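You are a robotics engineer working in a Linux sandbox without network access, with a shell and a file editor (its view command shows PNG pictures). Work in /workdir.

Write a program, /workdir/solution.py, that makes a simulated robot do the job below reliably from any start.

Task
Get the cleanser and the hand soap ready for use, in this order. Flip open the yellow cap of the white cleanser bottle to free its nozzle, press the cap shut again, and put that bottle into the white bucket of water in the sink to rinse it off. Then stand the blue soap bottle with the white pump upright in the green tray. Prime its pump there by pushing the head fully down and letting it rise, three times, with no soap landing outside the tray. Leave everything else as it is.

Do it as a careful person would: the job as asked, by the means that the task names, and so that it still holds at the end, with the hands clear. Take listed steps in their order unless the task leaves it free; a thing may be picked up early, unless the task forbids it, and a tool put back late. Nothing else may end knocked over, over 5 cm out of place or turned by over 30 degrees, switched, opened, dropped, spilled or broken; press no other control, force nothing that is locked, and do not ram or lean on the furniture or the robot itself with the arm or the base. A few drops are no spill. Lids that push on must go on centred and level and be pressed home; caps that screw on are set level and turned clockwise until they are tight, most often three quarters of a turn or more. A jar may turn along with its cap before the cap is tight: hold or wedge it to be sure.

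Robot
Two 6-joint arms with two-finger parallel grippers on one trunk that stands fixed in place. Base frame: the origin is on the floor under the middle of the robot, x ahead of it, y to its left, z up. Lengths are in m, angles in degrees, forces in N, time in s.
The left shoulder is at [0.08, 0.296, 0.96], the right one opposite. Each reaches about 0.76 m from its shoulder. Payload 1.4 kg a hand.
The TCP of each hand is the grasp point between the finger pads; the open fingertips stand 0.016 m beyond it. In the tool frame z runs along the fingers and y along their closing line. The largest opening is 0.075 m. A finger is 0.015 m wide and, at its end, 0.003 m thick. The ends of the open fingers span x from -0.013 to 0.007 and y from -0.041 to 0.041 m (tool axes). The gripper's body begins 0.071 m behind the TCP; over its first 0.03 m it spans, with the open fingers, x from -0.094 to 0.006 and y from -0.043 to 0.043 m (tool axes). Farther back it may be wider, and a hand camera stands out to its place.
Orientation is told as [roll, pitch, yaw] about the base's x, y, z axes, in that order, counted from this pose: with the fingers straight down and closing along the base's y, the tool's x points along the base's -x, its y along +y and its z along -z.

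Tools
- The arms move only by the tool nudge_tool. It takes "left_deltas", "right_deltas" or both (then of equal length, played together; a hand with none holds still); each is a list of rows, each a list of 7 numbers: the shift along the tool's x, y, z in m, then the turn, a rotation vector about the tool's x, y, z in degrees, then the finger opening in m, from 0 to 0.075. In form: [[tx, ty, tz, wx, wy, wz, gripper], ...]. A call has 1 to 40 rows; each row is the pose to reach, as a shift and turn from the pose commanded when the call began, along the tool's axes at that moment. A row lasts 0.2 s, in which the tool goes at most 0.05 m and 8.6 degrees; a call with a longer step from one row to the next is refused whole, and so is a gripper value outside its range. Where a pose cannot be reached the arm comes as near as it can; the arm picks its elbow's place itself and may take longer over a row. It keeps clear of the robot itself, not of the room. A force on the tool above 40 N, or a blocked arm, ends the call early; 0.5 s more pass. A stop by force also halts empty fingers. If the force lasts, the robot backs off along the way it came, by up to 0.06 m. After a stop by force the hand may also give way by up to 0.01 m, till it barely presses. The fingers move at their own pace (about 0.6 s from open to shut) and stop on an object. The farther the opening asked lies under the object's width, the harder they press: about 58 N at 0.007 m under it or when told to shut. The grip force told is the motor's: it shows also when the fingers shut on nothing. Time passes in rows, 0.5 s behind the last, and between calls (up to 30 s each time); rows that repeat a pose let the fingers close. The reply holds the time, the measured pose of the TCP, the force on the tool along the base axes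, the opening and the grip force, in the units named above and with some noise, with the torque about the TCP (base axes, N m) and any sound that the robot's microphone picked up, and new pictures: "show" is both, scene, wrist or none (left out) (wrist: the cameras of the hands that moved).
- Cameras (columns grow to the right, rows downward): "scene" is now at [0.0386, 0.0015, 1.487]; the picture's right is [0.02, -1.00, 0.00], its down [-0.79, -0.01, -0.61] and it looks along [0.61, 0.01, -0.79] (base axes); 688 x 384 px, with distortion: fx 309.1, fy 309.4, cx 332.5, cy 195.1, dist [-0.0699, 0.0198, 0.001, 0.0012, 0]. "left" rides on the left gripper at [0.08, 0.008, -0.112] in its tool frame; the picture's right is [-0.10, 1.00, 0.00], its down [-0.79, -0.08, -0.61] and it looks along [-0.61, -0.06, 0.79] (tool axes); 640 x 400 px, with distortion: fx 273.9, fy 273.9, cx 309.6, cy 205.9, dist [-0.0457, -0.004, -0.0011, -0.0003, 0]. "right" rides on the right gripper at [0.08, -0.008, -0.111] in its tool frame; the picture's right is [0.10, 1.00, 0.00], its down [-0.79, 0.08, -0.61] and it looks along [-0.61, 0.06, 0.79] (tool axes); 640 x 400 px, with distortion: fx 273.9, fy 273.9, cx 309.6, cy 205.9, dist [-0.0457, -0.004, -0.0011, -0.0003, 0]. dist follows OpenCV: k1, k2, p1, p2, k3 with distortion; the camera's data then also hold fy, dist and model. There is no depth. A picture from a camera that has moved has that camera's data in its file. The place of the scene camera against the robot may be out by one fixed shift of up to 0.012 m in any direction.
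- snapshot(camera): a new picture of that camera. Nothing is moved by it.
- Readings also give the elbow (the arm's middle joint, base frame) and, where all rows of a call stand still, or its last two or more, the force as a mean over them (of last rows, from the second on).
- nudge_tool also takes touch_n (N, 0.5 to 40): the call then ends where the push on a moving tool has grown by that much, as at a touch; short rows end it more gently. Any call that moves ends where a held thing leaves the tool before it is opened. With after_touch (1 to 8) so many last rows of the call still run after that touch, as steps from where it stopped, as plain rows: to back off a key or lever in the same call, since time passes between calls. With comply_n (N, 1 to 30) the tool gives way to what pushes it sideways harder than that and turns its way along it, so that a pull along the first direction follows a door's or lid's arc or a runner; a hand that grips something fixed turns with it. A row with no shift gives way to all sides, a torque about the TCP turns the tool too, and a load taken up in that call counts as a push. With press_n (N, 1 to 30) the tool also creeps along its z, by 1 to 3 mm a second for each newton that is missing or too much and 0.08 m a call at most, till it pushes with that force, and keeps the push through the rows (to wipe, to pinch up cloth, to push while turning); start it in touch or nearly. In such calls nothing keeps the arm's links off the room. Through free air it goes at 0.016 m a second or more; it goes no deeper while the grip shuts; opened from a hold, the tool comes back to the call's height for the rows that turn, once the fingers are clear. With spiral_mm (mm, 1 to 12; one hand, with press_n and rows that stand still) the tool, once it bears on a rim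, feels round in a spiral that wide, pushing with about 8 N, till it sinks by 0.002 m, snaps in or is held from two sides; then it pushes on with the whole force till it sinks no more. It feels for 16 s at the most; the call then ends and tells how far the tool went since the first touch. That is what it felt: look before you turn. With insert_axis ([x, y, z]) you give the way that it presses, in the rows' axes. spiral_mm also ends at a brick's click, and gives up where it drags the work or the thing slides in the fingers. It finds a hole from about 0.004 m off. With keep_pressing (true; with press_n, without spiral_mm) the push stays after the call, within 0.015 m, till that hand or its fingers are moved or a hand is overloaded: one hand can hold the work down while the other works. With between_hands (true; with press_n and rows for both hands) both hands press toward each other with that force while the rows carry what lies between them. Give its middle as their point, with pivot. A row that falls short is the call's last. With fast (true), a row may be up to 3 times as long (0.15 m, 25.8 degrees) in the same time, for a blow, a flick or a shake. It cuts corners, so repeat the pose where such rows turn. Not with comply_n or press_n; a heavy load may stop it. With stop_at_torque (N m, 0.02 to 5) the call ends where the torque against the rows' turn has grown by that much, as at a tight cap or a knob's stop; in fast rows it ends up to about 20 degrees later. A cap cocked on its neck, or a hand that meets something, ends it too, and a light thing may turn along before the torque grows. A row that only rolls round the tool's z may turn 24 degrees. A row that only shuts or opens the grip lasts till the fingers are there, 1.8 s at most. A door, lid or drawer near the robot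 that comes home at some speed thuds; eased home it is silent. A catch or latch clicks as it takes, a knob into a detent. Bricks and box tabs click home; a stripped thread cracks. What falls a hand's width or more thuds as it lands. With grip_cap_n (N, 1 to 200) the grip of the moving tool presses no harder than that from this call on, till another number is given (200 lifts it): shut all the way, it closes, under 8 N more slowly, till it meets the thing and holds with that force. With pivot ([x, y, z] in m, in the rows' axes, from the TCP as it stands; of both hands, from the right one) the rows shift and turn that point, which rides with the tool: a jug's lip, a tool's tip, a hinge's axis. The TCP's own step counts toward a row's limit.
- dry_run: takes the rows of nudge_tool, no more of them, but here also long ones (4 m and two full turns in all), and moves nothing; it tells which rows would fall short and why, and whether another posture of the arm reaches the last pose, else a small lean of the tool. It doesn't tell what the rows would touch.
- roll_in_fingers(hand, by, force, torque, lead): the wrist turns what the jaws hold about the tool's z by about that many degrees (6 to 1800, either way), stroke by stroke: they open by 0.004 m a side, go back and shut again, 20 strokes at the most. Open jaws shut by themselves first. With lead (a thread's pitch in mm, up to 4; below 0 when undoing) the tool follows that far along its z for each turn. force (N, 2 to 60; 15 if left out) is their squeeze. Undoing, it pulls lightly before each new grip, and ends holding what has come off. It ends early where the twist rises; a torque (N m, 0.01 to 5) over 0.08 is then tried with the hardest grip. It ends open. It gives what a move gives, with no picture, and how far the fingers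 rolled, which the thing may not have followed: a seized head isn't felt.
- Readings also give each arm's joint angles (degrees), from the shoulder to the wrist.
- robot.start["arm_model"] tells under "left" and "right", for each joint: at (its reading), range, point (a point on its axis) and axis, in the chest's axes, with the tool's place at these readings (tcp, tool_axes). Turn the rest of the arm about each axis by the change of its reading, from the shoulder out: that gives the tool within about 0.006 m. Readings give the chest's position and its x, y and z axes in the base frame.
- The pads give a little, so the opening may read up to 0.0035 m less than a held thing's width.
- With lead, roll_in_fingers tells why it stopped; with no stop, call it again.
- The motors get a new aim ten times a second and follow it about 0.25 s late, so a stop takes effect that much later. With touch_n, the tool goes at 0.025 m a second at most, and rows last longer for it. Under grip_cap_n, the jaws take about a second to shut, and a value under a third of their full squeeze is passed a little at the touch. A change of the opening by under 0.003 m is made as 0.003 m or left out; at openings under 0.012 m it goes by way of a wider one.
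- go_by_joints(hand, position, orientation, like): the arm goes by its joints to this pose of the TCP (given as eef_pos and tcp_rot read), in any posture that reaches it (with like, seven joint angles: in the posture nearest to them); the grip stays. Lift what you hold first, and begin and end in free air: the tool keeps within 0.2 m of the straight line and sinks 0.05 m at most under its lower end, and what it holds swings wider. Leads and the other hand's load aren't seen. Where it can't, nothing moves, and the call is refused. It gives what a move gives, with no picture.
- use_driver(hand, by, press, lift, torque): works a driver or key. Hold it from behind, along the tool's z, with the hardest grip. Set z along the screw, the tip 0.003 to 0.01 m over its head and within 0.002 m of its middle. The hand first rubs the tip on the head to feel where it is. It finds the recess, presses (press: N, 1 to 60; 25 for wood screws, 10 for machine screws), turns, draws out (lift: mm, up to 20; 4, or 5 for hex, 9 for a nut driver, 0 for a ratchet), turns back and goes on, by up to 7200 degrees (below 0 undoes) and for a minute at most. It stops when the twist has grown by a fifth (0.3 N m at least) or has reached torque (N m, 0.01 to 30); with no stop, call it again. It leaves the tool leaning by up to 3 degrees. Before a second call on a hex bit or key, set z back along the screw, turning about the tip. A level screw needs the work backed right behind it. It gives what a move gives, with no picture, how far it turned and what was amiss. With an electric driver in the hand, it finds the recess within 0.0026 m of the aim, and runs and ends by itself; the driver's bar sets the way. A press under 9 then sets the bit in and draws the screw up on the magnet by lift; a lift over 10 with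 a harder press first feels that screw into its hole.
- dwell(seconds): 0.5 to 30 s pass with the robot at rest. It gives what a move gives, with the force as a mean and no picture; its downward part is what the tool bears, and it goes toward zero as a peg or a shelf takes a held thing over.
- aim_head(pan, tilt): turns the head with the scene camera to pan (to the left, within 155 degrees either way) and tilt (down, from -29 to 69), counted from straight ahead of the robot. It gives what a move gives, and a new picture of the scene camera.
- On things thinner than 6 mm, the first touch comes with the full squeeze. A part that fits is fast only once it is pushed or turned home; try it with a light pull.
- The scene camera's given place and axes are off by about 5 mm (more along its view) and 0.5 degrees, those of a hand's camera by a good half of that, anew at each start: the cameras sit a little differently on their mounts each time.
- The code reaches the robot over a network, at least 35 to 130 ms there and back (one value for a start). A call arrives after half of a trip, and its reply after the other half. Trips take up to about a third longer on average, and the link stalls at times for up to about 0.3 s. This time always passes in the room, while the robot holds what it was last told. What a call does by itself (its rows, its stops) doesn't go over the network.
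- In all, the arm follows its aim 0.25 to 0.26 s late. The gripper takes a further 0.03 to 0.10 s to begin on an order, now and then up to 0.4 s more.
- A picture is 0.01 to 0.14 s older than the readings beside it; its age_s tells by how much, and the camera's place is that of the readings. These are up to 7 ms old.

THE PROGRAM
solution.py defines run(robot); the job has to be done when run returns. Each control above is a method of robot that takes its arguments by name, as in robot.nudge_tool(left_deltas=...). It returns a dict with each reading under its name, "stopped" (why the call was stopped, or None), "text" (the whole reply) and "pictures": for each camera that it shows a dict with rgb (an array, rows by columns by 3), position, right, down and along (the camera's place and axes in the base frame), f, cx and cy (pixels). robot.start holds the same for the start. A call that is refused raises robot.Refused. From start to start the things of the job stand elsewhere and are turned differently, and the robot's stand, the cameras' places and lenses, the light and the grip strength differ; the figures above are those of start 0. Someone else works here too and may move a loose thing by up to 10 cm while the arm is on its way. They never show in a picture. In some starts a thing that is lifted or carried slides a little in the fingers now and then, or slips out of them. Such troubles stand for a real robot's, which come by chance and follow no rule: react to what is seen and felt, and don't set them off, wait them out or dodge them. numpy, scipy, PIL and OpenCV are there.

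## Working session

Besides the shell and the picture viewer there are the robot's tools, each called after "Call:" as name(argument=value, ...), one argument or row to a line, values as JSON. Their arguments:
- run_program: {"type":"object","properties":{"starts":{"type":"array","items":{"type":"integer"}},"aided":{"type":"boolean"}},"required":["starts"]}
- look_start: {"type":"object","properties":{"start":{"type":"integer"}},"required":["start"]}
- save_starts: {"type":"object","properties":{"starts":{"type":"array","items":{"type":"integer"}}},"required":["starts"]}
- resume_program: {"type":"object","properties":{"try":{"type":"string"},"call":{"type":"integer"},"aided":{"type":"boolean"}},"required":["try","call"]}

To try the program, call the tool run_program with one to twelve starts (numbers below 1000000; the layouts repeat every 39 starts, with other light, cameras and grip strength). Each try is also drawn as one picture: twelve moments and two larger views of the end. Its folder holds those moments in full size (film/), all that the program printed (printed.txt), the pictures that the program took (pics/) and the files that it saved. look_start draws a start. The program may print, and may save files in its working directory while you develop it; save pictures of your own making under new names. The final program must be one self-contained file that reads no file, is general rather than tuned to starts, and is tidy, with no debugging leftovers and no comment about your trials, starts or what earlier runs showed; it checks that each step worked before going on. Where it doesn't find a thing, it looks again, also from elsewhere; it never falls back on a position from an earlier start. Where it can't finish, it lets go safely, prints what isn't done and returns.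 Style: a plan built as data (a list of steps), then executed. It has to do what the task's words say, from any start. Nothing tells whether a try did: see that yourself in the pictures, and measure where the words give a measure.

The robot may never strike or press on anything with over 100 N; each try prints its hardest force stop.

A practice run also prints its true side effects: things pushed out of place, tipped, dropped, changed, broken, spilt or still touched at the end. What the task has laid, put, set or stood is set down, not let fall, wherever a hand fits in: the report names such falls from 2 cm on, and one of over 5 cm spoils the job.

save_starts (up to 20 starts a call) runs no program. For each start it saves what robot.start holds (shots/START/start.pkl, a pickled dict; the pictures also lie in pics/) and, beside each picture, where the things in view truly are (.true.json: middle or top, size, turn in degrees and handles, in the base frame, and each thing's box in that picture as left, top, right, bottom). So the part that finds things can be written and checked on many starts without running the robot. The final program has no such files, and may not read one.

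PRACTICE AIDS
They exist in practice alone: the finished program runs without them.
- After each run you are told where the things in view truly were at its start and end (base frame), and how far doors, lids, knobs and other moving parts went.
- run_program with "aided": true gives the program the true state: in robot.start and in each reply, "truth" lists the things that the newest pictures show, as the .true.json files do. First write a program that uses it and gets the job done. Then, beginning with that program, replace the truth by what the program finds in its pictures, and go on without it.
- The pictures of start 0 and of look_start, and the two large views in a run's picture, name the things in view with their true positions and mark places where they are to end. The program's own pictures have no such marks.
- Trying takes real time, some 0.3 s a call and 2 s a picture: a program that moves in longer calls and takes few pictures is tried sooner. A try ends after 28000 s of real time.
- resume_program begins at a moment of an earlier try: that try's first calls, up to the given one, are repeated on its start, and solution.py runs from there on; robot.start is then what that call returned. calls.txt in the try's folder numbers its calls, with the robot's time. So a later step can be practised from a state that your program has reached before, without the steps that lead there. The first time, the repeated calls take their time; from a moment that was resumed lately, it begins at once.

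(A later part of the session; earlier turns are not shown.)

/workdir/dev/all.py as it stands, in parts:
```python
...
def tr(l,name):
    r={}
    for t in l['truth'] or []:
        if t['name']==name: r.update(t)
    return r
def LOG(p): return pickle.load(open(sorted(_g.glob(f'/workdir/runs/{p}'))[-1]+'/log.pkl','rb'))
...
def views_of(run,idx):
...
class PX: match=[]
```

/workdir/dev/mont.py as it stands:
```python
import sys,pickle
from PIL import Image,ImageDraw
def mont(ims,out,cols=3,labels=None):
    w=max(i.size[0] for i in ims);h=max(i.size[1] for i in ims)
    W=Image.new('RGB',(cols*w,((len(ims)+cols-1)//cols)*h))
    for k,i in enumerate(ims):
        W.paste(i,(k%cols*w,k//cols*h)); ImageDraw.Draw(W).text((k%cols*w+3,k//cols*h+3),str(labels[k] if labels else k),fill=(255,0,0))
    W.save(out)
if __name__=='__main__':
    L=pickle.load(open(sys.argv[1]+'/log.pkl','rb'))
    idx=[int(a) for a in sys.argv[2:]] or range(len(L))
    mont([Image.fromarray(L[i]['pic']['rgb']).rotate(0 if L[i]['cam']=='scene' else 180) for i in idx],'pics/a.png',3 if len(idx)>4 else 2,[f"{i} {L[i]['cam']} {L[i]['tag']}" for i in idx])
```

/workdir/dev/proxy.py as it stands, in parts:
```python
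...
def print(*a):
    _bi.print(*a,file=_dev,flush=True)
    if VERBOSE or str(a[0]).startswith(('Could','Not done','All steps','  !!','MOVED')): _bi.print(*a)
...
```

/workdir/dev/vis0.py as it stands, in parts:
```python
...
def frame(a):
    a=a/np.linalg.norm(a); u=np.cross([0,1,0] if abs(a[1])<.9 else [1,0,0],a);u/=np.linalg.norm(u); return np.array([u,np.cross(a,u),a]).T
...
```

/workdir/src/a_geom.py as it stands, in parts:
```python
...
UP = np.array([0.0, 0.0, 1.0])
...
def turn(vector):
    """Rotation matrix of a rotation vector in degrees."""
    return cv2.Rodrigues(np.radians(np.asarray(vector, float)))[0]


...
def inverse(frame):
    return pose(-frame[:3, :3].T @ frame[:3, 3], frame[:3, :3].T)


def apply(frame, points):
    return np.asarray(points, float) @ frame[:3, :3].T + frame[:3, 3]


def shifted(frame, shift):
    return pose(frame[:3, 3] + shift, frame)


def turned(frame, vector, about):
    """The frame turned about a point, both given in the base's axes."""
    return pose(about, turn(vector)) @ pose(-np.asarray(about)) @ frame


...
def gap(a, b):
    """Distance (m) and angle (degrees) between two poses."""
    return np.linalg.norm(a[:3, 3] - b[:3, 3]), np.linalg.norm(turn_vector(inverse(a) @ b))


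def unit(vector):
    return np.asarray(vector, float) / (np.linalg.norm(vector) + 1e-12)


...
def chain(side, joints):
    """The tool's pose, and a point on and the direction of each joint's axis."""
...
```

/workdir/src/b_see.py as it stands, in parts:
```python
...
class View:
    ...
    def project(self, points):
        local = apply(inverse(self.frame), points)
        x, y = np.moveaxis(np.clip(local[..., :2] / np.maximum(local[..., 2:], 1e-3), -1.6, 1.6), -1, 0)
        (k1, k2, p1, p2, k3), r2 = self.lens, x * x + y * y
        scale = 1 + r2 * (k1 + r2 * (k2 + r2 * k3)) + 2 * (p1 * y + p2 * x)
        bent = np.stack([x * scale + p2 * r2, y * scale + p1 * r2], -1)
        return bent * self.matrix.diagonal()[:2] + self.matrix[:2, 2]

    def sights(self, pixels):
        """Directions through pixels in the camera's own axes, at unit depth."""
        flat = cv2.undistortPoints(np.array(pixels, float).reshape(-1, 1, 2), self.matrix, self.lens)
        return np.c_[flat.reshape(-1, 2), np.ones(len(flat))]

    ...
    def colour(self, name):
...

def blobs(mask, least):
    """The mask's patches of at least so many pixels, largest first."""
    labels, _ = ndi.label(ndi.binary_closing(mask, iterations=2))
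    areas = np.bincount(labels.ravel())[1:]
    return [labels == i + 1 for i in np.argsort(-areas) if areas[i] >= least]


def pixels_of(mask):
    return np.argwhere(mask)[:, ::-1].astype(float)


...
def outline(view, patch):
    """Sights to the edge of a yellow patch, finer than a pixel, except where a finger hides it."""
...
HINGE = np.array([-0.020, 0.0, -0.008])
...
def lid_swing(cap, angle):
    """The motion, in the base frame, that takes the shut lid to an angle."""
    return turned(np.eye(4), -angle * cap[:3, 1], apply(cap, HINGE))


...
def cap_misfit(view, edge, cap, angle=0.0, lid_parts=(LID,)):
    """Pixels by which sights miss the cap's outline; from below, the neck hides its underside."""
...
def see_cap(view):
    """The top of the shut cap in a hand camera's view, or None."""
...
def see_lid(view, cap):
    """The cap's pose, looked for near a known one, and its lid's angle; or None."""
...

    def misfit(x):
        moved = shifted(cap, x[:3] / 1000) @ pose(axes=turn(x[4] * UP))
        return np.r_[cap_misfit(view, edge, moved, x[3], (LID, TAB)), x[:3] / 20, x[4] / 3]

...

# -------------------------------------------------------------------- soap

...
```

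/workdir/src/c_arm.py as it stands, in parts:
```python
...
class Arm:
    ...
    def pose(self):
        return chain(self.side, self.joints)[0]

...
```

```bash
cd /workdir && python3 - <<'E'
import sys; sys.path.insert(0,'/workdir/dev')
from all import *
run='024_start88'; L=LOG(run); R=[k for k,l in enumerate(L) if l['cam']=='right']
V,D=views_of(run,R[10:20]); ref=V[9]
g=lambda v:np.clip(v.grey,0,255).astype(np.uint8)
sift=cv2.SIFT_create(3000,contrastThreshold=.008); m=(~ndi.binary_dilation(ref.hidden,iterations=10)).astype(np.uint8)
k0,d0=sift.detectAndCompute(g(ref),m); c0=apply(inverse(ref.frame),see_cap(ref))
for v in V[:6]:
    k1,d1=sift.detectAndCompute(g(v),m); M=[a for a,b in cv2.BFMatcher().knnMatch(d0,d1,k=2) if a.distance<.7*b.distance]
    a=ref.sights([k0[x.queryIdx].pt for x in M]); b=v.sights([k1[x.trainIdx].pt for x in M])
    patch=min(blobs(v.colour('yellow'),800),key=lambda p:-pixels_of(p)[:,1].mean()); e=outline(v,patch); top=apply(ref.frame,c0); fr=v.frame
    def f(x):
        v.frame=shifted(turned(fr,x[:3],fr[:3,3]),x[3:]/1e3); u=a@ref.frame[:3,:3].T; w=b@v.frame[:3,:3].T; s=unit(v.place-ref.place)
        return np.r_[274*(np.cross(s,u)*w).sum(1)/np.linalg.norm(np.cross(s,u),axis=1),cap_misfit(v,e,pose(top))]
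    r=min((least_squares(f,[0,p,0,-3*p,0,-p],loss='soft_l1',f_scale=.4) for p in(1,4,8,12)),key=lambda r:r.cost)
    th=np.radians(r.x[1]); t=r.x[3:]/1e3; print(len(M),r.x.round(1),'axis x,z',(fr[0,3]+t[2]/th).round(3),(fr[2,3]-t[0]/th).round(3),v.l['pic']['age_s'])
print(chain('right',ref.joints)[1])
E
```

```text
139 [  0.1   2.1  -0.1 -12.9   0.2 -36.8] axis x,z -0.518 1.333 0.05
147 [  0.4   6.6  -0.2 -42.5  -1.8 -22.2] axis x,z 0.286 1.348 0.047
175 [  0.1   2.2  -0.  -10.1  -0.4 -24.2] axis x,z -0.159 1.248 0.02
198 [ -0.1   2.5  -0.  -10.7  -0.2 -16.9] axis x,z 0.096 1.224 0.027
218 [ -0.    1.6  -0.   -7.    0.1 -13.3] axis x,z -0.009 1.238 0.024
246 [  0.2   0.3   0.   -2.2   0.3 -10.8] axis x,z -1.95 1.486 0.031
[[ 0.06  -0.3    0.96 ]
 [ 0.08  -0.299  0.96 ]
 [ 0.148 -0.294  1.215]
 [ 0.388 -0.278  1.14 ]
 [ 0.456 -0.274  1.11 ]
 [ 0.456 -0.274  1.11 ]]
```

```bash
cd /workdir && python3 - <<'E'
import sys; sys.path.insert(0,'/workdir/dev')
from all import *
for run in('024_start88','024_start49'):
    L=LOG(run); R=[k for k,l in enumerate(L) if l['cam']=='right']
    V,D=views_of(run,R[10:30])
    print([round(float(np.percentile(abs(cv2.GaussianBlur(a.grey-b.grey,(0,0),1.5)),99)),1) for a,b in zip(V,V[1:])])
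run='023_start49'; L=LOG(run); (v,),D=views_of(run,[k for k,l in enumerate(L) if l['n']==162])
cap=pose(np.array([.635,-.258,1.043])+D,turn([0,0,-177-90+3]))
patches = blobs(v.colour("yellow"), 60)
spot, size = v.project(apply(cap, HINGE)), 0.042 * v.focal / np.linalg.norm(cap[:3, 3] - v.place)
edge=np.vstack([outline(v,p) for p in patches if np.linalg.norm(pixels_of(p).mean(0) - spot) < size])
mis=lambda x: np.r_[cap_misfit(v, edge, shifted(cap, x[:3] / 1000)@pose(axes=turn(x[4]*UP)), x[3], (LID, TAB)), x[:3] / 20,x[4]/3]
for a in (1,15,50,100):
    f=least_squares(mis, [0, 0, 0, a,0], loss="soft_l1", f_scale=0.4, x_scale=5, max_nfev=30); print(f.x,f.cost,np.median(abs(f.fun)),f.nfev)
print(apply(inverse(cap),v.place))
E
```

```text
[15.2, 119.9, 125.1, 104.0, 103.3, 108.3, 86.4, 56.9, 8.3, 113.6, 17.4, 5.4, 9.9, 17.4, 12.5, 15.5, 10.6, 15.8, 5.2]
[139.0, 135.3, 113.2, 80.6, 2.7, 12.4, 8.2, 14.5, 22.8, 115.5, 9.6, 10.4, 19.3, 21.1, 5.7, 11.2, 4.8, 31.2, 11.7]
[-0.595 -1.207 -3.181 26.423 88.685] 37.62515933363582 0.7527635209770178 30
[-0.443 -1.181 -3.186 26.464 88.688] 37.625832319412176 0.7239391588592926 30
[-95.126  -4.427   0.545  10.286   9.451] 85.80084359992523 1.2251127859455362 30
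[-0.646 -1.216 -3.178 26.403 88.691] 37.62655237825851 0.7522835047634252 30
[-0.009  0.195 -0.005]
```

```bash
cd /workdir && python3 - <<'E'
p='src/b_see.py'; s=open(p).read()
a=s.index('    def misfit(x):\n        moved'); b=s.index('# -------------------------------------------------------------------- soap')
s=s[:a]+'''    def fit_from(angle):
        local = apply(inverse(view.frame), np.vstack([apply(cap, CAP_BASE), apply(lid_swing(cap, angle) @ cap, LID)]))
        model = local[:, :2] / local[:, 2:]
        off_centre = (edge.min(0) + edge.max(0) - model.min(0) - model.max(0)) / 2
        start = shifted(cap, view.frame[:3, :2] @ off_centre * local[:, 2].mean())

        def misfit(x):
            moved = shifted(start, x[:3] / 1000) @ pose(axes=turn(10 * np.tanh(x[4] / 10) * UP))
            return np.r_[cap_misfit(view, edge, moved, angle + x[3], (LID, TAB)), x[:3] / 20, x[4] / 3]

        fit = least_squares(misfit, np.zeros(5), loss="soft_l1", f_scale=0.4, x_scale=5, max_nfev=30)
        return fit.cost, np.median(abs(fit.fun)), shifted(start, fit.x[:3] / 1000), angle + fit.x[3]

    _, miss, *found = min(map(fit_from, (0, 35, 70, 105, 140)), key=lambda fit: fit[0])
    PX.match.append(round(miss, 2))  # DEV
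    return found if miss < 2 else None


'''+s[b:]
s=s.replace('''def blobs(mask, least):''','''def picture_shift(a, b):
    """Pixels by which the room has moved between two pictures of a hand camera."""
    strips = [np.asarray(picture["rgb"][:150], np.float32).mean(2) for picture in (a, b)]
    small = [cv2.pyrDown(cv2.pyrDown(strip / strip.mean() - 1)) for strip in strips]
    return 4 * np.hypot(*cv2.phaseCorrelate(*small, cv2.createHanningWindow(small[0].shape[::-1], cv2.CV_32F))[0])


def blobs(mask, least):''')
open(p,'w').write(s)
E
cat > dev/t5.py <<'E'
import sys; sys.path.insert(0,'/workdir/dev')
from all import *
rng=np.random.default_rng(0); out=[]
for d in sorted(_g.glob('/workdir/runs/'+sys.argv[1])) if 0 else sorted(__import__('glob').glob('/workdir/runs/'+sys.argv[1])):
    run=d.split('/')[-1]
    ns=[int(l.split()[1]) for l in open(d+'/dev.txt') if l.startswith('  T') and ' seen ' in l]
    L=LOG(run); V,D=views_of(run,[k for k,l in enumerate(L) if l['n'] in ns])
    for v in V:
        c=tr(v.l,'cream cleanser'); a=tr(v.l,'cream cleanser flip lid').get('now')
        if a is None or 'centre' not in c: continue
        cap=pose(np.array(c['centre'])+[0,0,.112]+D,turn([0,0,c['yaw']-90+rng.normal()*3]))
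        r=see_lid(v,shifted(cap,rng.normal(size=3)*.005))
        if r is None or abs(r[1]-a)>4.5 or gap(r[0],cap)[0]>.013: print(run,v.l['n'],a,r and (r[1].round(1),((r[0]-cap)[:3,3]*1e3).round()),PX.match[-1])
        if r: out.append((a,r[1]-a))
out=np.array(out); print(len(out),out[out[:,0]<1,1].mean(),out[out[:,0]<1,1].std(),out[:,1].std())
E
python3 dev/t5.py '02[23]_*'; python3 - <<'E'
import sys; sys.path.insert(0,'/workdir/dev')
from all import *
for run in('024_start88','024_start49'):
    L=[l['pic'] for l in LOG(run) if l['cam']=='right'][10:40]
    print([round(float(picture_shift(a,b)),1) for a,b in zip(L,L[1:])])
E
```

```text
022_start24 80 -0.0 (np.float64(-5.5), array([1., 3., 1.])) 0.34
022_start34 51 -0.0 (np.float64(166.5), array([-17.,  15.,   3.])) 1.9
023_start49 43 -0.0 (np.float64(2.1), array([14.,  4., 21.])) 0.22
023_start49 162 -0.0 (np.float64(0.8), array([ 9., -0., 12.])) 0.14
126 2.8926907476560424 22.52692208822521 14.810141025788575
[0.1, 7.7, 9.1, 7.3, 7.5, 7.3, 7.3, 3.6, 0.2, 63.1, 0.2, 0.1, 0.1, 0.1, 0.1, 0.1, 0.1, 0.1, 0.2, 47.9, 0.5, 0.1, 0.1, 0.1, 0.0, 0.1, 0.1, 0.1, 0.1]
[12.6, 12.8, 12.1, 7.1, 0.1, 0.2, 0.1, 0.2, 0.4, 67.4, 0.1, 0.1, 0.1, 0.0, 0.1, 0.0, 0.1, 0.1, 0.2, 93.3, 0.1, 0.1, 0.1, 0.1, 0.0, 0.0, 0.1, 0.2, 0.2]
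```

```bash
cd /workdir && ls && wc -l src/*.py && cat src/a_geom.py && cat build.sh
```

```text
__pycache__
build.sh
dev
pics
runs
shots
solution.py
src
start0
tab.py
tab2.py
  142 src/a_geom.py
  479 src/b_see.py
  163 src/c_arm.py
  123 src/d_room.py
  498 src/e_job.py
   43 src/f_plan.py
 1448 total
from functools import cached_property, lru_cache, partial
from itertools import combinations, product

import cv2
import numpy as np
from scipy import ndimage as ndi
from scipy.optimize import least_squares, minimize
from scipy.spatial.transform import Rotation

UP = np.array([0.0, 0.0, 1.0])


class Failed(Exception):
    """A step could not be done."""


# ---------------------------------------------------------------- geometry

def turn(vector):
    """Rotation matrix of a rotation vector in degrees."""
    return cv2.Rodrigues(np.radians(np.asarray(vector, float)))[0]


def turn_vector(matrix):
    return Rotation.from_matrix(matrix[:3, :3]).as_rotvec(degrees=True)


def pose(position=(0, 0, 0), axes=np.eye(3)):
    result = np.eye(4)
    result[:3, :3], result[:3, 3] = axes[:3, :3], position
    return result


def inverse(frame):
    return pose(-frame[:3, :3].T @ frame[:3, 3], frame[:3, :3].T)


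def apply(frame, points):
    return np.asarray(points, float) @ frame[:3, :3].T + frame[:3, 3]


def shifted(frame, shift):
    return pose(frame[:3, 3] + shift, frame)


def turned(frame, vector, about):
    """The frame turned about a point, both given in the base's axes."""
    return pose(about, turn(vector)) @ pose(-np.asarray(about)) @ frame


def blend(a, b, share):
    swing = turn(share * turn_vector(inverse(a) @ b))
    return pose(a[:3, 3] + share * (b[:3, 3] - a[:3, 3]), a[:3, :3] @ swing)


def gap(a, b):
    """Distance (m) and angle (degrees) between two poses."""
    return np.linalg.norm(a[:3, 3] - b[:3, 3]), np.linalg.norm(turn_vector(inverse(a) @ b))


def unit(vector):
    return np.asarray(vector, float) / (np.linalg.norm(vector) + 1e-12)


def wrap(angle, period=360.0):
    return (angle + period / 2) % period - period / 2


def bearing(vector):
    return float(np.degrees(np.arctan2(vector[1], vector[0])))


def toward(angle):
    return np.array([np.cos(np.radians(angle)), np.sin(np.radians(angle)), 0.0])


def swing_between(a, b):
    """The shortest turn (rotation vector) that takes direction a to direction b."""
    across = np.cross(unit(a), unit(b))
    return unit(across) * np.degrees(np.arctan2(np.linalg.norm(across), unit(a) @ unit(b)))


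# -------------------------------------------------------------- kinematics

FINGERS_DOWN = np.diag([-1.0, 1.0, -1.0])
FINGERS_AHEAD = np.array([[0.0, 0, 1], [0, 1, 0], [-1, 0, 0]])
ARM_BASE = {"left": np.array([0.06, 0.30, 0.96]), "right": np.array([0.06, -0.30, 0.96])}
SHOULDER_OUT, UPPER_ARM, FOREARM, WRIST_LINK = 0.02, 0.264, 0.2522, 0.074
WRIST_TO_TCP = np.array([0.044, 0.0, 0.1662])
# Joints: swivel, upper arm's dip, elbow's bend, wrist's pitch, yaw and roll.
JOINT_LOW = np.array([-140.0, -178, 0, -88, -88, -118])
JOINT_HIGH = np.array([140.0, 28, 161, 88, 88, 118])
JOINT_STIFFNESS = np.array([80.0, 80, 80, 10, 10, 10])        # N m / rad
JOINT_FRICTION = np.array([0.25, 0.45, 0.45, 0.5, 0.4, 0.45])  # lag in degrees


def aimed(heading, dip, roll=0.0):
    """Tool axes with the fingers along a heading, dipped below the level, camera underneath."""
    return turn([0, 0, heading]) @ turn([0, dip, 0]) @ FINGERS_AHEAD @ turn([0, 0, roll])


def chain(side, joints):
    """The tool's pose, and a point on and the direction of each joint's axis."""
    links = ((UP, SHOULDER_OUT), ([0, 1, 0], UPPER_ARM), ([0, 1, 0], FOREARM),
             ([0, 1, 0], WRIST_LINK), (UP, 0.0), ([1, 0, 0], 0.0))
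    place, axes, points, directions = ARM_BASE[side], np.eye(3), [], []
    for angle, (axis, length) in zip(joints, links):
        points.append(place)
        directions.append(axes @ axis)
        axes = axes @ turn(np.multiply(axis, angle))
        place = place + axes[:, 0] * length
    axes = axes @ FINGERS_AHEAD
    return pose(place + axes @ WRIST_TO_TCP, axes), np.array(points), np.array(directions)


def joints_for(side, tool):
    """Joint angles of a tool pose; beyond the arm's reach the elbow's bend is negative."""
    wrist = apply(tool, -WRIST_TO_TCP) - ARM_BASE[side]
    swivel = bearing(wrist)
    m = turn([0, 0, -swivel]) @ tool[:3, :3] @ FINGERS_AHEAD.T
    dip, yaw = np.arctan2(-m[2, 0], m[0, 0]), np.arcsin(np.clip(m[1, 0], -1, 1))
    roll = np.arctan2(-m[1, 2], m[1, 1])
    out = np.hypot(*wrist[:2]) - SHOULDER_OUT - WRIST_LINK * np.cos(dip)
    down = -wrist[2] - WRIST_LINK * np.sin(dip)
    cosine = (out ** 2 + down ** 2 - UPPER_ARM ** 2 - FOREARM ** 2) / (2 * UPPER_ARM * FOREARM)
    bend = np.arccos(max(cosine, -1.0)) if cosine <= 1 else -np.arccosh(cosine)
    upper = np.arctan2(down, out) - np.arctan2(FOREARM * np.sin(bend), UPPER_ARM + FOREARM * np.cos(bend))
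    return np.r_[swivel, np.degrees([upper, bend, dip - upper - bend, yaw, roll])]


def joint_margin(side, tool):
    """Degrees left to the nearest joint limit at a tool pose."""
    joints = joints_for(side, tool)
    return min((joints - JOINT_LOW).min(), (JOINT_HIGH - joints).min())


def give(side, joints, force, at=(0, 0, 0), torque=(0, 0, 0)):
    """How far each soft joint yields while the hand exerts a force at a point of the tool."""
    tool, points, directions = chain(side, joints)
    moments = np.cross(apply(tool, at) - points, force) + torque
    return np.degrees((moments * directions).sum(1) / JOINT_STIFFNESS)

#!/bin/bash
cd /workdir; cat src/*.py "$@" dev/proxy.py > solution.py; python3 -m py_compile solution.py
```

```bash
cd /workdir && cat src/b_see.py
```

```text
# ------------------------------------------------------------------ seeing

def camera_frame(picture):
    axes = np.array([picture["right"], picture["down"], picture["along"]], float).T
    return pose(picture["position"], Rotation.from_matrix(axes).as_matrix())


class View:
    """A white-balanced picture with its camera."""

    def __init__(self, picture):
        rgb = np.asarray(picture["rgb"], np.float32)
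        grey = rgb.mean(2)
        bright = (grey >= np.median(grey)) & (rgb.max(2) < 250)
        self.rgb = rgb / np.median(rgb[bright] / grey[bright][:, None], 0) if bright.any() else rgb
        self.grey = self.rgb.mean(2)
        self.frame, self.focal = camera_frame(picture), picture["f"]
        self.matrix = np.array([[self.focal, 0, picture["cx"]], [0, picture.get("fy", self.focal), picture["cy"]],
                                [0, 0, 1]])
        self.lens = np.array(picture.get("dist", np.zeros(5)), float)
        self.joints, self.hidden = None, np.zeros(grey.shape, bool)   # the arm's posture, and what it covers

    @property
    def place(self):
        return self.frame[:3, 3]

    def project(self, points):
        local = apply(inverse(self.frame), points)
        x, y = np.moveaxis(np.clip(local[..., :2] / np.maximum(local[..., 2:], 1e-3), -1.6, 1.6), -1, 0)
        (k1, k2, p1, p2, k3), r2 = self.lens, x * x + y * y
        scale = 1 + r2 * (k1 + r2 * (k2 + r2 * k3)) + 2 * (p1 * y + p2 * x)
        bent = np.stack([x * scale + p2 * r2, y * scale + p1 * r2], -1)
        return bent * self.matrix.diagonal()[:2] + self.matrix[:2, 2]

    def sights(self, pixels):
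        """Directions through pixels in the camera's own axes, at unit depth."""
        flat = cv2.undistortPoints(np.array(pixels, float).reshape(-1, 1, 2), self.matrix, self.lens)
        return np.c_[flat.reshape(-1, 2), np.ones(len(flat))]

    def on_level(self, pixels, height):
        rays = self.sights(pixels) @ self.frame[:3, :3].T
        return self.place + rays * ((height - self.place[2]) / np.minimum(rays[:, 2:], -1e-3))

    def sample(self, image, points):
        """The image's values where the points are seen; 0 outside the picture."""
        return ndi.map_coordinates(image, np.moveaxis(self.project(points), -1, 0)[::-1], order=1)

    def shadow(self, *bodies):
        """The pixels that convex bodies cover."""
        mask = np.zeros(self.grey.shape, np.uint8)
        for points in bodies:
            cv2.fillConvexPoly(mask, cv2.convexHull(np.round(16 * self.project(points)).astype(np.int32)), 1, shift=4)
        return mask > 0

    def colour(self, name):
        smooth = cv2.GaussianBlur(self.rgb, (0, 0), 0.8)
        (r, g, b), top = np.moveaxis(smooth, 2, 0), smooth.max(2)
        if name == "yellow":
            return (np.minimum(r, g) - b > 0.3 * top + 4) & (r > 0.9 * g)
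        if name == "blue":
            return (b - r > 0.2 * top + 3) & (b - g > 0.08 * top) & (g > r)
        if name == "crimson":
            return (r - g > 0.3 * top + 3) & (b > 0.9 * g)
        if name == "soap":
            return self.colour("blue") | self.colour("crimson")
        if name == "deep green":
            return g - np.maximum(r, b) > 0.33 * top + 2
        return (g - r > 0.1 * top + 2) & (g > b - 2) & (g - b < 0.3 * top)

    @cached_property
    def edges(self):
        """Each pixel's edge as a complex number: its clearness, at twice the angle of its normal."""
        smooth = cv2.GaussianBlur(self.rgb, (0, 0), 0.8)
        slope = (cv2.Sobel(smooth, -1, 1, 0) + 1j * cv2.Sobel(smooth, -1, 0, 1)) / 8
        doubled = (slope ** 2).mean(2)
        return doubled / (abs(doubled) + 3 * np.sqrt(abs(doubled)) + 0.3) * ~ndi.binary_dilation(self.hidden, iterations=3)


def picture_shift(a, b):
    """Pixels by which the room has moved between two pictures of a hand camera."""
    strips = [np.asarray(picture["rgb"][:150], np.float32).mean(2) for picture in (a, b)]
    small = [cv2.pyrDown(cv2.pyrDown(strip / strip.mean() - 1)) for strip in strips]
    return 4 * np.hypot(*cv2.phaseCorrelate(*small, cv2.createHanningWindow(small[0].shape[::-1], cv2.CV_32F))[0])


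def blobs(mask, least):
    """The mask's patches of at least so many pixels, largest first."""
    labels, _ = ndi.label(ndi.binary_closing(mask, iterations=2))
    areas = np.bincount(labels.ravel())[1:]
    return [labels == i + 1 for i in np.argsort(-areas) if areas[i] >= least]


def pixels_of(mask):
    return np.argwhere(mask)[:, ::-1].astype(float)


def locate(views, colour, height, near=(0.62, -0.2), reach=0.32):
    """The place at a height where most of the views show a colour, or None."""
    steps = np.arange(-reach, reach, 0.003)
    grid = np.stack(np.meshgrid(near[0] + steps, near[1] + steps, [height]), -1)[:, :, 0]
    votes = ndi.gaussian_filter(np.mean([view.sample(1.0 * view.colour(colour), grid) for view in views], 0), 4)
    return grid.reshape(-1, 3)[votes.argmax()] if votes.max() > 0.22 else None


def ring(radius, height=0.0, count=48):
    angles = np.arange(count) * 2 * np.pi / count
    return np.c_[radius * np.cos(angles), radius * np.sin(angles), np.full(count, height)]


def outline(view, patch):
    """Sights to the edge of a yellow patch, finer than a pixel, except where a finger hides it."""
    contour = max(cv2.findContours(patch.astype(np.uint8), cv2.RETR_EXTERNAL, cv2.CHAIN_APPROX_NONE)[0], key=len)
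    spots = contour[::1 + len(contour) // 150, 0]
    slopes = [cv2.Sobel(cv2.GaussianBlur(patch.astype(np.float32), (0, 0), 1.5), -1, k, 1 - k) for k in (1, 0)]
    outward = np.array([-unit([slope[y, x] for slope in slopes]) for x, y in spots])
    grid = np.moveaxis(spots[:, None] + outward[:, None] * np.arange(-3, 4.1, 0.25)[:, None], -1, 0)[::-1]
    yellowness = ndi.map_coordinates(view.rgb[..., :2].min(2) - view.rgb[..., 2], grid, order=1)
    low, high = yellowness[:, -6:].mean(1), yellowness[:, :6].mean(1)
    shares = np.clip(2 * (yellowness - low[:, None]) / np.maximum(high - low, 1)[:, None] - 0.5, 0, 1)
    edge = spots + outward * (0.25 * shares.sum(1, keepdims=True) - 2.85)
    hidden = ndi.map_coordinates(view.hidden.astype(float), grid[:, :, -4], order=1, cval=1) > 0.3
    return view.sights(edge)[(high - low > 8) & ~hidden, :2]


# ---------------------------------------------------------------- cleanser

LEDGE, CLEANSER_HEIGHT, CAP_RADIUS, LID_RANGE = 0.828, 0.215, 0.020, 150.0
# The cap's frame lies in the middle of its top, with x towards the lid's tab.
HINGE = np.array([-0.020, 0.0, -0.008])
CAP_FOOT = ring(CAP_RADIUS, -0.024)
CAP_BASE = np.vstack([ring(CAP_RADIUS, -0.0095), CAP_FOOT])
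LID = np.vstack([ring(CAP_RADIUS - 0.001), ring(CAP_RADIUS, -0.001), ring(CAP_RADIUS, -0.0095)])
TAB = np.array(list(product((0.017, 0.0235), (-0.007, 0.007), (-0.0075, -0.0055))))
SPOKES = ring(1, count=120)[:, :2].T


def lid_swing(cap, angle):
    """The motion, in the base frame, that takes the shut lid to an angle."""
    return turned(np.eye(4), -angle * cap[:3, 1], apply(cap, HINGE))


def beyond_hull(view, edge, points):
    """Pixels by which sights lie outside the outline of a convex body."""
    local = apply(inverse(view.frame), points)
    return view.focal * (edge @ SPOKES - (local[:, :2] / local[:, 2:] @ SPOKES).max(0)).max(1)


def cap_misfit(view, edge, cap, angle=0.0, lid_parts=(LID,)):
    """Pixels by which sights miss the cap's outline; from below, the neck hides its underside."""
    lid = lid_swing(cap, angle) @ cap
    bodies = [apply(cap, CAP_BASE)] + [apply(lid, part) for part in lid_parts]
    misfit = np.min([beyond_hull(view, edge, body) for body in bodies], 0)
    if apply(inverse(cap), view.place)[2] < CAP_FOOT[0, 2]:
        misfit = np.maximum(misfit, -beyond_hull(view, edge, apply(cap, CAP_FOOT)))
    return misfit


def see_cap(view):
    """The top of the shut cap in a hand camera's view, or None."""
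    found = [(0.0006, None)]
    for patch in blobs(view.colour("yellow"), 200)[:4]:
        edge = outline(view, patch)
        if len(edge) >= 25 and patch[3:-3, 3:-3].sum() == patch.sum():
            start = apply(view.frame, np.r_[edge.mean(0), 1] * 0.034 * view.focal / np.sqrt(patch.sum())) + 0.011 * UP
            fit = least_squares(lambda mm: cap_misfit(view, edge, pose(start + mm / 1000)), np.zeros(3),
                                loss="soft_l1", f_scale=0.3, x_scale=10, max_nfev=40)
            top = start + fit.x / 1000
            if abs(top[2] - LEDGE - CLEANSER_HEIGHT) < 0.05:
                found.append((np.percentile(abs(fit.fun), 65) * np.linalg.norm(top - view.place) / view.focal, top))
    return min(found, key=lambda entry: entry[0])[1]


def label_points():
    """Yellow places of the labels and their outward normals: a field under the tab, a frame behind."""
    spokes = ring(1, count=160)
    rim = spokes / (abs(spokes / [0.023, 0.040, 1]) ** 2.8).sum(1, keepdims=True) ** (1 / 2.8)
    depths = np.arange(0.080, 0.14, 0.002)
    points = np.vstack([rim - depth * UP for depth in depths])
    normals = np.tile(np.cross(np.roll(rim, -1, 0) - np.roll(rim, 1, 0), UP), (len(depths), 1))
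    x, y, depth = points[:, 0], abs(points[:, 1]), -points[:, 2]
    yellow = np.where(x > 0, y < 0.0365, (y < 0.032) & (depth > 0.096) & ((depth < 0.108) | (y > 0.028)))
    return points[yellow], normals[yellow]


def see_tab(views, top):
    """The bearing of the lid's tab, which lies over the bottle's front label."""
    (points, normals), bearings, scores = label_points(), np.arange(0, 360, 2), np.zeros(180)
    for view in views:
        yellow = view.colour("yellow") - 0.35
        for k, angle in enumerate(bearings):
            cap = pose(top, turn([0, 0, angle]))
            facing = np.maximum(normals @ unit(apply(inverse(cap), view.place)), 0)
            scores[k] += facing @ view.sample(yellow, apply(cap, points))
    return float(bearings[ndi.gaussian_filter1d(scores, 1.5, mode="wrap").argmax()])


def see_lid(view, cap):
    """The cap's pose, looked for near a known one, and its lid's angle; or None."""
    patches = blobs(view.colour("yellow"), 60)
    spot, size = view.project(apply(cap, HINGE)), 0.042 * view.focal / np.linalg.norm(cap[:3, 3] - view.place)
    edges = [outline(view, patch) for patch in patches if np.linalg.norm(pixels_of(patch).mean(0) - spot) < size]
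    edge = np.vstack(edges + [np.zeros((0, 2))])
    if len(edge) < 30:
        return None

    def fit_from(angle):
        local = apply(inverse(view.frame), np.vstack([apply(cap, CAP_BASE), apply(lid_swing(cap, angle) @ cap, LID)]))
        model = local[:, :2] / local[:, 2:]
        off_centre = (edge.min(0) + edge.max(0) - model.min(0) - model.max(0)) / 2
        start = shifted(cap, view.frame[:3, :2] @ off_centre * local[:, 2].mean())

        def misfit(x):
            moved = shifted(start, x[:3] / 1000) @ pose(axes=turn(10 * np.tanh(x[4] / 10) * UP))
            return np.r_[cap_misfit(view, edge, moved, angle + x[3], (LID, TAB)), x[:3] / 20, x[4] / 3]

        fit = least_squares(misfit, np.zeros(5), loss="soft_l1", f_scale=0.4, x_scale=5, max_nfev=30)
        return fit.cost, np.median(abs(fit.fun)), shifted(start, fit.x[:3] / 1000), angle + fit.x[3]

    _, miss, *found = min(map(fit_from, (0, 35, 70, 105, 140)), key=lambda fit: fit[0])
    PX.match.append(round(miss, 2))  # DEV
    return found if miss < 2 else None


# -------------------------------------------------------------------- soap

SOAP_HEIGHT, STROKE = 0.157, 0.009


def lathed(*profile):
    """A round body from pairs of depth and radius in millimetres."""
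    return np.vstack([ring(radius, -depth, 32) for depth, radius in profile]) / 1000


def soap_section(depth, scale=1.0):
    """The soap bottle's oval, which lies a little askew to the nozzle."""
    return ring(scale, -depth) * [0.020, 0.033, 1] @ turn([0, 0, 19])


# The pump's frame lies in the middle of its risen head's top, with x along the nozzle.
PUMP_HEAD = lathed((0, 3), (0.5, 5.5), (2, 8.7), (4, 10.3), (6.5, 10.8), (9, 10.2), (11.3, 8))
PUMP_NECK = [lathed((10, 6.1), (26, 6.1)), lathed((25, 8.4), (32, 9.4)), lathed((30.5, 9.5), (34, 13.3), (52.8, 13.3))]
NOZZLE = np.vstack([ring(0.0029, 0.0275, 12)[:, ::-1] - 0.008 * UP, ring(0.0052, 0.008, 12)[:, ::-1] * [1, 1.4, 1] - 0.006 * UP])
SOAP_BODY = np.vstack([soap_section(0.088), soap_section(SOAP_HEIGHT)])
SOAP_STRIPE = np.vstack([soap_section(depth)[17:32] for depth in (0.089, 0.093, 0.097)])


def silhouette(view, frame, bodies):
    """Pixels along the joint outline of convex bodies, and the edges to be expected there."""
    hulls = [cv2.convexHull(view.project(apply(frame, body)).astype(np.float32))[:, 0] @ [1, 1j] for body in bodies]
    sides = [np.roll(hull, -1) - hull + 1e-9 for hull in hulls]
    spots, normals = [], []
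    for hull, side in zip(hulls, sides):
        ends = np.cumsum(abs(side))
        run = np.arange(0, ends[-1], 1.5)
        k = np.searchsorted(ends, run)
        along = side[k] / abs(side[k])
        spots.append(hull[k] + side[k] - along * (ends[k] - run))
        normals.append(1j * along)
    spots, normals = np.concatenate(spots), np.concatenate(normals)
    inside = np.any([((spots[:, None] - hull) * abs(side) / side).imag.min(1) > 0.3 for hull, side in zip(hulls, sides)], 0)
    return spots[~inside], normals[~inside] ** 2


def edge_match(view, spots, expected):
    """From -1 to 1: how well the picture's edges at the pixels agree with those expected."""
    return (ndi.map_coordinates(view.edges, [spots.imag, spots.real], order=1) / expected).real.mean(-1)


def outline_match(views, frame, bodies):
    return np.mean([edge_match(view, *silhouette(view, frame, bodies)) for view in views])


def pump_matches(view, pump, reach):
    """How well the pump matches at each shift in pixels from where it is expected."""
    size = 6 + int(reach * view.focal / np.linalg.norm(pump[:3, 3] - view.place))
    steps = np.arange(-size, size + 1)
    spots, expected = silhouette(view, pump, [PUMP_HEAD, *PUMP_NECK])
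    return edge_match(view, (steps + 1j * steps[:, None])[..., None] + spots, expected), size


def see_pump(views, guess, reach=0.025):
    """The pump's pose near a guess and where each view alone puts it, or None."""
    middle = apply(guess, [0, 0, -0.03])
    steps = np.arange(-reach, reach, 0.001)
    shifts = np.array(list(product(steps, steps, np.arange(-0.006, 0.0061, 0.001))))
    tables, scores = [pump_matches(view, guess, reach) for view in views], -30 * (shifts ** 2).sum(1)
    cells = [(view.project(middle + shifts) - view.project(middle) + size)[:, ::-1] for view, (_, size) in zip(views, tables)]
    for (table, _), cell in zip(tables, cells):
        scores += ndi.map_coordinates(ndi.maximum_filter(table, 5) + 0.3 * table, cell.T, order=1) / len(views)
    normal, pull, sightings = 0.02 * np.eye(3), np.zeros(3), []
    for view, (table, size), cell in zip(views, tables, cells):
        around = cell[scores.argmax()] + np.array(list(product(np.arange(-4, 4.1, 0.25), repeat=2)))
        matches = ndi.map_coordinates(table, around.T)
        PX.match.append(round(matches.max(), 2))  # DEV
        if matches.max() > 0.24:
            ray = unit(view.frame[:3, :3] @ view.sights(view.project(middle) + around[matches.argmax(), ::-1] - size)[0])
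            across = np.eye(3) - np.outer(ray, ray)
            normal, pull = normal + across, pull + across @ (view.place - middle)
            sightings.append((view, guess[:3, 3] + across @ (view.place - middle)))
    return (shifted(guess, np.linalg.solve(normal, pull)), sightings) if 2 * len(sightings) > len(views) else None


def see_nozzle(sightings):
    """The nozzle's bearing, from its outline and the label's crimson stripe on the opposite side."""
    bearings, scores = np.arange(0, 360, 4), np.zeros(90)
    for view, top in sightings:
        stripe = 1.0 * view.colour("crimson") - view.colour("blue")
        for k, angle in enumerate(bearings):
            pump = pose(top, turn([0, 0, angle]))
            facing = (SOAP_STRIPE[:, :2] * [2, 1]) @ apply(inverse(pump), view.place)[:2] > 0
            scores[k] += (outline_match([view], pump, [PUMP_HEAD, NOZZLE]) + outline_match([view], pump, [SOAP_BODY])
                          + 0.3 * (facing * view.sample(stripe, apply(pump, SOAP_STRIPE))).mean())
    return float(bearings[ndi.gaussian_filter1d(scores, 1, mode="wrap").argmax()])


def see_held_soap(view, pump, heading):
    """The pump's pose once the bottle has leant sideways or slid in the fingers."""
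    def posed(lean, slide, aside=0.0):
        leant = turned(pump, lean * toward(heading), apply(pump, [0, 0, -0.043]))
        return shifted(leant @ pose(-slide * UP), aside * toward(heading + 90))

    def cost(*how):
        frame = posed(*how)
        filled = view.sample(soap, apply(frame, soap_section(0.094, 0.85))).mean()
        return -outline_match([view], frame, [PUMP_HEAD, *PUMP_NECK, SOAP_BODY]) - 0.5 * filled + 0.001 * abs(how[0])

    soap = ndi.gaussian_filter(1.0 * view.colour("soap"), 2)
    start = min(product(np.arange(-24, 25, 2), np.arange(-0.004, 0.03, 0.002), [0]), key=lambda how: cost(*how))
    return posed(*descend(cost, np.array(start), [1, 0.001, 0.001])[0])


def see_stroke(view, pump):
    """How far the pump's head stands below its risen place, or None where no pump is seen."""
    shifts = np.array(list(product(np.arange(-16, 16.1, 0.5), repeat=2))) @ [1, 1j]
    best = []
    for depth in np.arange(0, STROKE + 0.0011, 0.0005):
        spots, expected = silhouette(view, pump, [PUMP_HEAD - depth * UP, PUMP_NECK[0] - depth * UP, *PUMP_NECK[1:]])
        best.append((edge_match(view, shifts[:, None] + spots[::2], expected[::2]).max(), depth))
    match, depth = max(best)
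    PX.match.append(round(match, 2))  # DEV
    return depth if match > 0.22 else None


# ---------------------------------------------------- bucket, tray and counter

BUCKET_FLOOR, BUCKET_RIM, SINK_RIM = 0.625, 0.880, 0.925


def handle_line():
    """The middle line of the bucket's handle, which rests on the bucket's +x end."""
    corners = np.array([[0.005, 0.147], [0.098, 0.143], [0.175, 0.078], [0.175, 0.0]])
    half = np.vstack([np.linspace(a, b, 8, endpoint=False) for a, b in zip(corners, corners[1:])])
    line = np.vstack([half, corners[-1], half * [1, -1]])
    return np.c_[line, 0.867 + 0.137 * line[:, 0]]


HANDLE = handle_line()


def descend(cost, start, steps):
    """The nearest minimum of a rough cost, and its value."""
    corners = np.vstack([np.zeros(len(steps)), np.eye(len(steps))])
    fit = minimize(lambda x: cost(*(start + x * steps)), corners[0], method="Nelder-Mead",
                   options={"initial_simplex": corners, "xatol": 0.03, "fatol": np.inf})
    return start + fit.x * steps, fit.fun


def upright(x, y, yaw, z=0.0):
    return pose([x, y, z], turn([0, 0, yaw]))


def see_bucket(scene, hand_views=()):
    """The bucket's pose, from its green handle, or None."""
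    def depth_in_green(view):
        green = view.colour("deep green")
        depth = ndi.distance_transform_edt(green) - ndi.distance_transform_edt(~green)
        return ndi.gaussian_filter(np.clip(depth + 3, 0, 14), 1)

    def cost(x, y, yaw):
        return -sum(view.sample(depth, apply(upright(x, y, yaw), HANDLE)).mean() for view, depth in depths)

    patches = [scene.on_level(pixels_of(patch), BUCKET_RIM) for patch in blobs(scene.colour("deep green"), 120)]
    patches = [spots for spots in patches if np.linalg.norm(spots.mean(0)[:2] - [0.65, 0.0]) < 0.35]
    if not patches:
        return None
    depths = [(scene, depth_in_green(scene))]
    starts = [np.r_[(patches[0].mean(0) - turn([0, 0, yaw]) @ HANDLE.mean(0))[:2], yaw] for yaw in range(0, 360, 20)]
    best, value = min((descend(cost, start, [0.02, 0.02, 8]) for start in starts), key=lambda fit: fit[1])
    if value > -3:
        return None
    depths += [(view, depth_in_green(view)) for view in hand_views]
    return upright(*descend(cost, best, [0.005, 0.005, 2])[0])


def tray_outline(half_x, half_y, height):
    corner = ring(0.018, height, 24) + [1e-6, 1e-6, 0]
    return corner + np.sign(corner) * [half_x - 0.018, half_y - 0.018, 0]


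TRAY_FLOOR, TRAY_RIM, TRAY_HALF = 0.918, 0.954, np.array([0.100, 0.075])
TRAY = np.vstack([tray_outline(*TRAY_HALF, TRAY_RIM), tray_outline(*TRAY_HALF - 0.004, TRAY_FLOOR - 0.003)])


def see_tray(scene):
    """The green tray's pose, or None."""
    def cost(x, y, yaw):
        cover = scene.shadow(apply(upright(x, y, yaw), TRAY))
        return (2 * (green & ~cover).sum() + (cover & ~green & ~hidden).sum()) / max((cover & ~hidden).sum(), 1)

    hidden = scene.hidden | ndi.binary_dilation(scene.colour("soap"), iterations=3)
    pale = ndi.binary_opening(scene.colour("pale green") & ~ndi.binary_dilation(scene.colour("deep green")), iterations=2)
    for green in blobs(pale, 400)[:3]:
        x, y, _ = scene.on_level(pixels_of(green), TRAY_RIM - 0.015).mean(0)
        best, value = min((descend(cost, np.array([x, y, yaw]), [0.015, 0.015, 12]) for yaw in (0, 45, 90, -45)),
                          key=lambda fit: fit[1])
        if value < 0.4:
            return upright(*best)
    return None


def see_counter_edge(scene):
    """How far ahead the counter begins: where the dark cabinet gives way to its pale top."""
    ahead = np.arange(0.2, 0.6, 0.002)
    grid = np.stack(np.meshgrid(ahead, np.linspace(-0.1, 0.1, 21), [0.875], indexing="ij"), -1)[:, :, 0]
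    shade = np.log(np.median(scene.sample(scene.grey, grid), 1) + 10)
    return float(ahead[ndi.gaussian_filter1d(shade, 4, order=1, mode="nearest").argmax()])


# ------------------------------------------------------------- calibration

def matched_sights(views):
    """Room features that two views share: the views' numbers and the directions in each."""
    sift, matcher, features, pairs = cv2.SIFT_create(1500, contrastThreshold=0.012), cv2.BFMatcher(), [], []
    for view in views:
        room = (~ndi.binary_dilation(view.hidden, iterations=10)).astype(np.uint8)
        spots, looks = sift.detectAndCompute(np.clip(view.grey, 0, 255).astype(np.uint8), room)
        features.append((view.sights([spot.pt for spot in spots]), looks))
    for i, j in combinations(range(len(views)), 2):
        found = [(m.queryIdx, m.trainIdx) for m, n in matcher.knnMatch(features[i][1], features[j][1], k=2)
                 if m.distance < 0.75 * n.distance]
        if len(found) >= 15:
            a, b = (features[k][0][index] for k, index in zip((i, j), np.transpose(found)))
            agree = cv2.findEssentialMat(a[:, :2], b[:, :2], np.eye(3), cv2.RANSAC, 0.999, 0.003)[1]
            if np.count_nonzero(agree) >= 12:
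                pairs += [(i, j, a[k], b[k]) for k in np.flatnonzero(agree)[::1 + np.count_nonzero(agree) // 80]]
    if len(pairs) < 100:
        raise Failed("the hand camera sees too little of the room")
    return map(np.array, zip(*pairs))


def fit_hand(side, views, mount):
    """The joints' offsets and the camera's mount that make the views agree with each other."""
    first, second, a, b = matched_sights(views)
    caps = [(k, apply(inverse(view.frame), top)) for k, view in enumerate(views)
            for top in [see_cap(view)] if top is not None]
    usual = np.r_[0, 0.8, -0.8, 2, 0, 0, np.zeros(6 + 6 * len(views))]
    spread = np.r_[0.01, 0.7, 0.7, 2, 2, 2, [0.003] * 3, [0.25] * 3, ([0.0007] * 3 + [0.1] * 3) * len(views)]

    def unpack(scaled):
        offsets, *nudges = (usual + spread * scaled).reshape(-1, 6)
        seat, *play = [pose(nudge[:3], turn(nudge[3:])) for nudge in nudges]
        frames = [chain(side, view.joints + offsets)[0] @ mount @ seat @ p for view, p in zip(views, play)]
        return offsets, mount @ seat, np.array(frames)

    def misfit(scaled, leeway):
        frames = unpack(scaled)[2]
        u, v = (np.einsum("nij,nj->ni", frames[k, :3, :3], sight) for k, sight in ((first, a), (second, b)))
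        step = frames[first, :3, 3] - frames[second, :3, 3]
        across_u, across_v = np.cross(step, u), np.cross(step, v)
        apart = views[0].focal * (across_u * v).sum(1) / np.sqrt((across_u ** 2 + across_v ** 2).sum(1))
        heights = np.array([apply(frames[k], top)[2] - LEDGE - CLEANSER_HEIGHT for k, top in caps])
        return np.r_[leeway * np.arctan(np.r_[apart / 0.4, heights / 0.002] / leeway), scaled]

    scaled = np.zeros(len(usual))
    for leeway in (10, 1.5):
        scaled = least_squares(misfit, scaled, args=(leeway,), max_nfev=10, ftol=1e-4).x
    return unpack(scaled)
```

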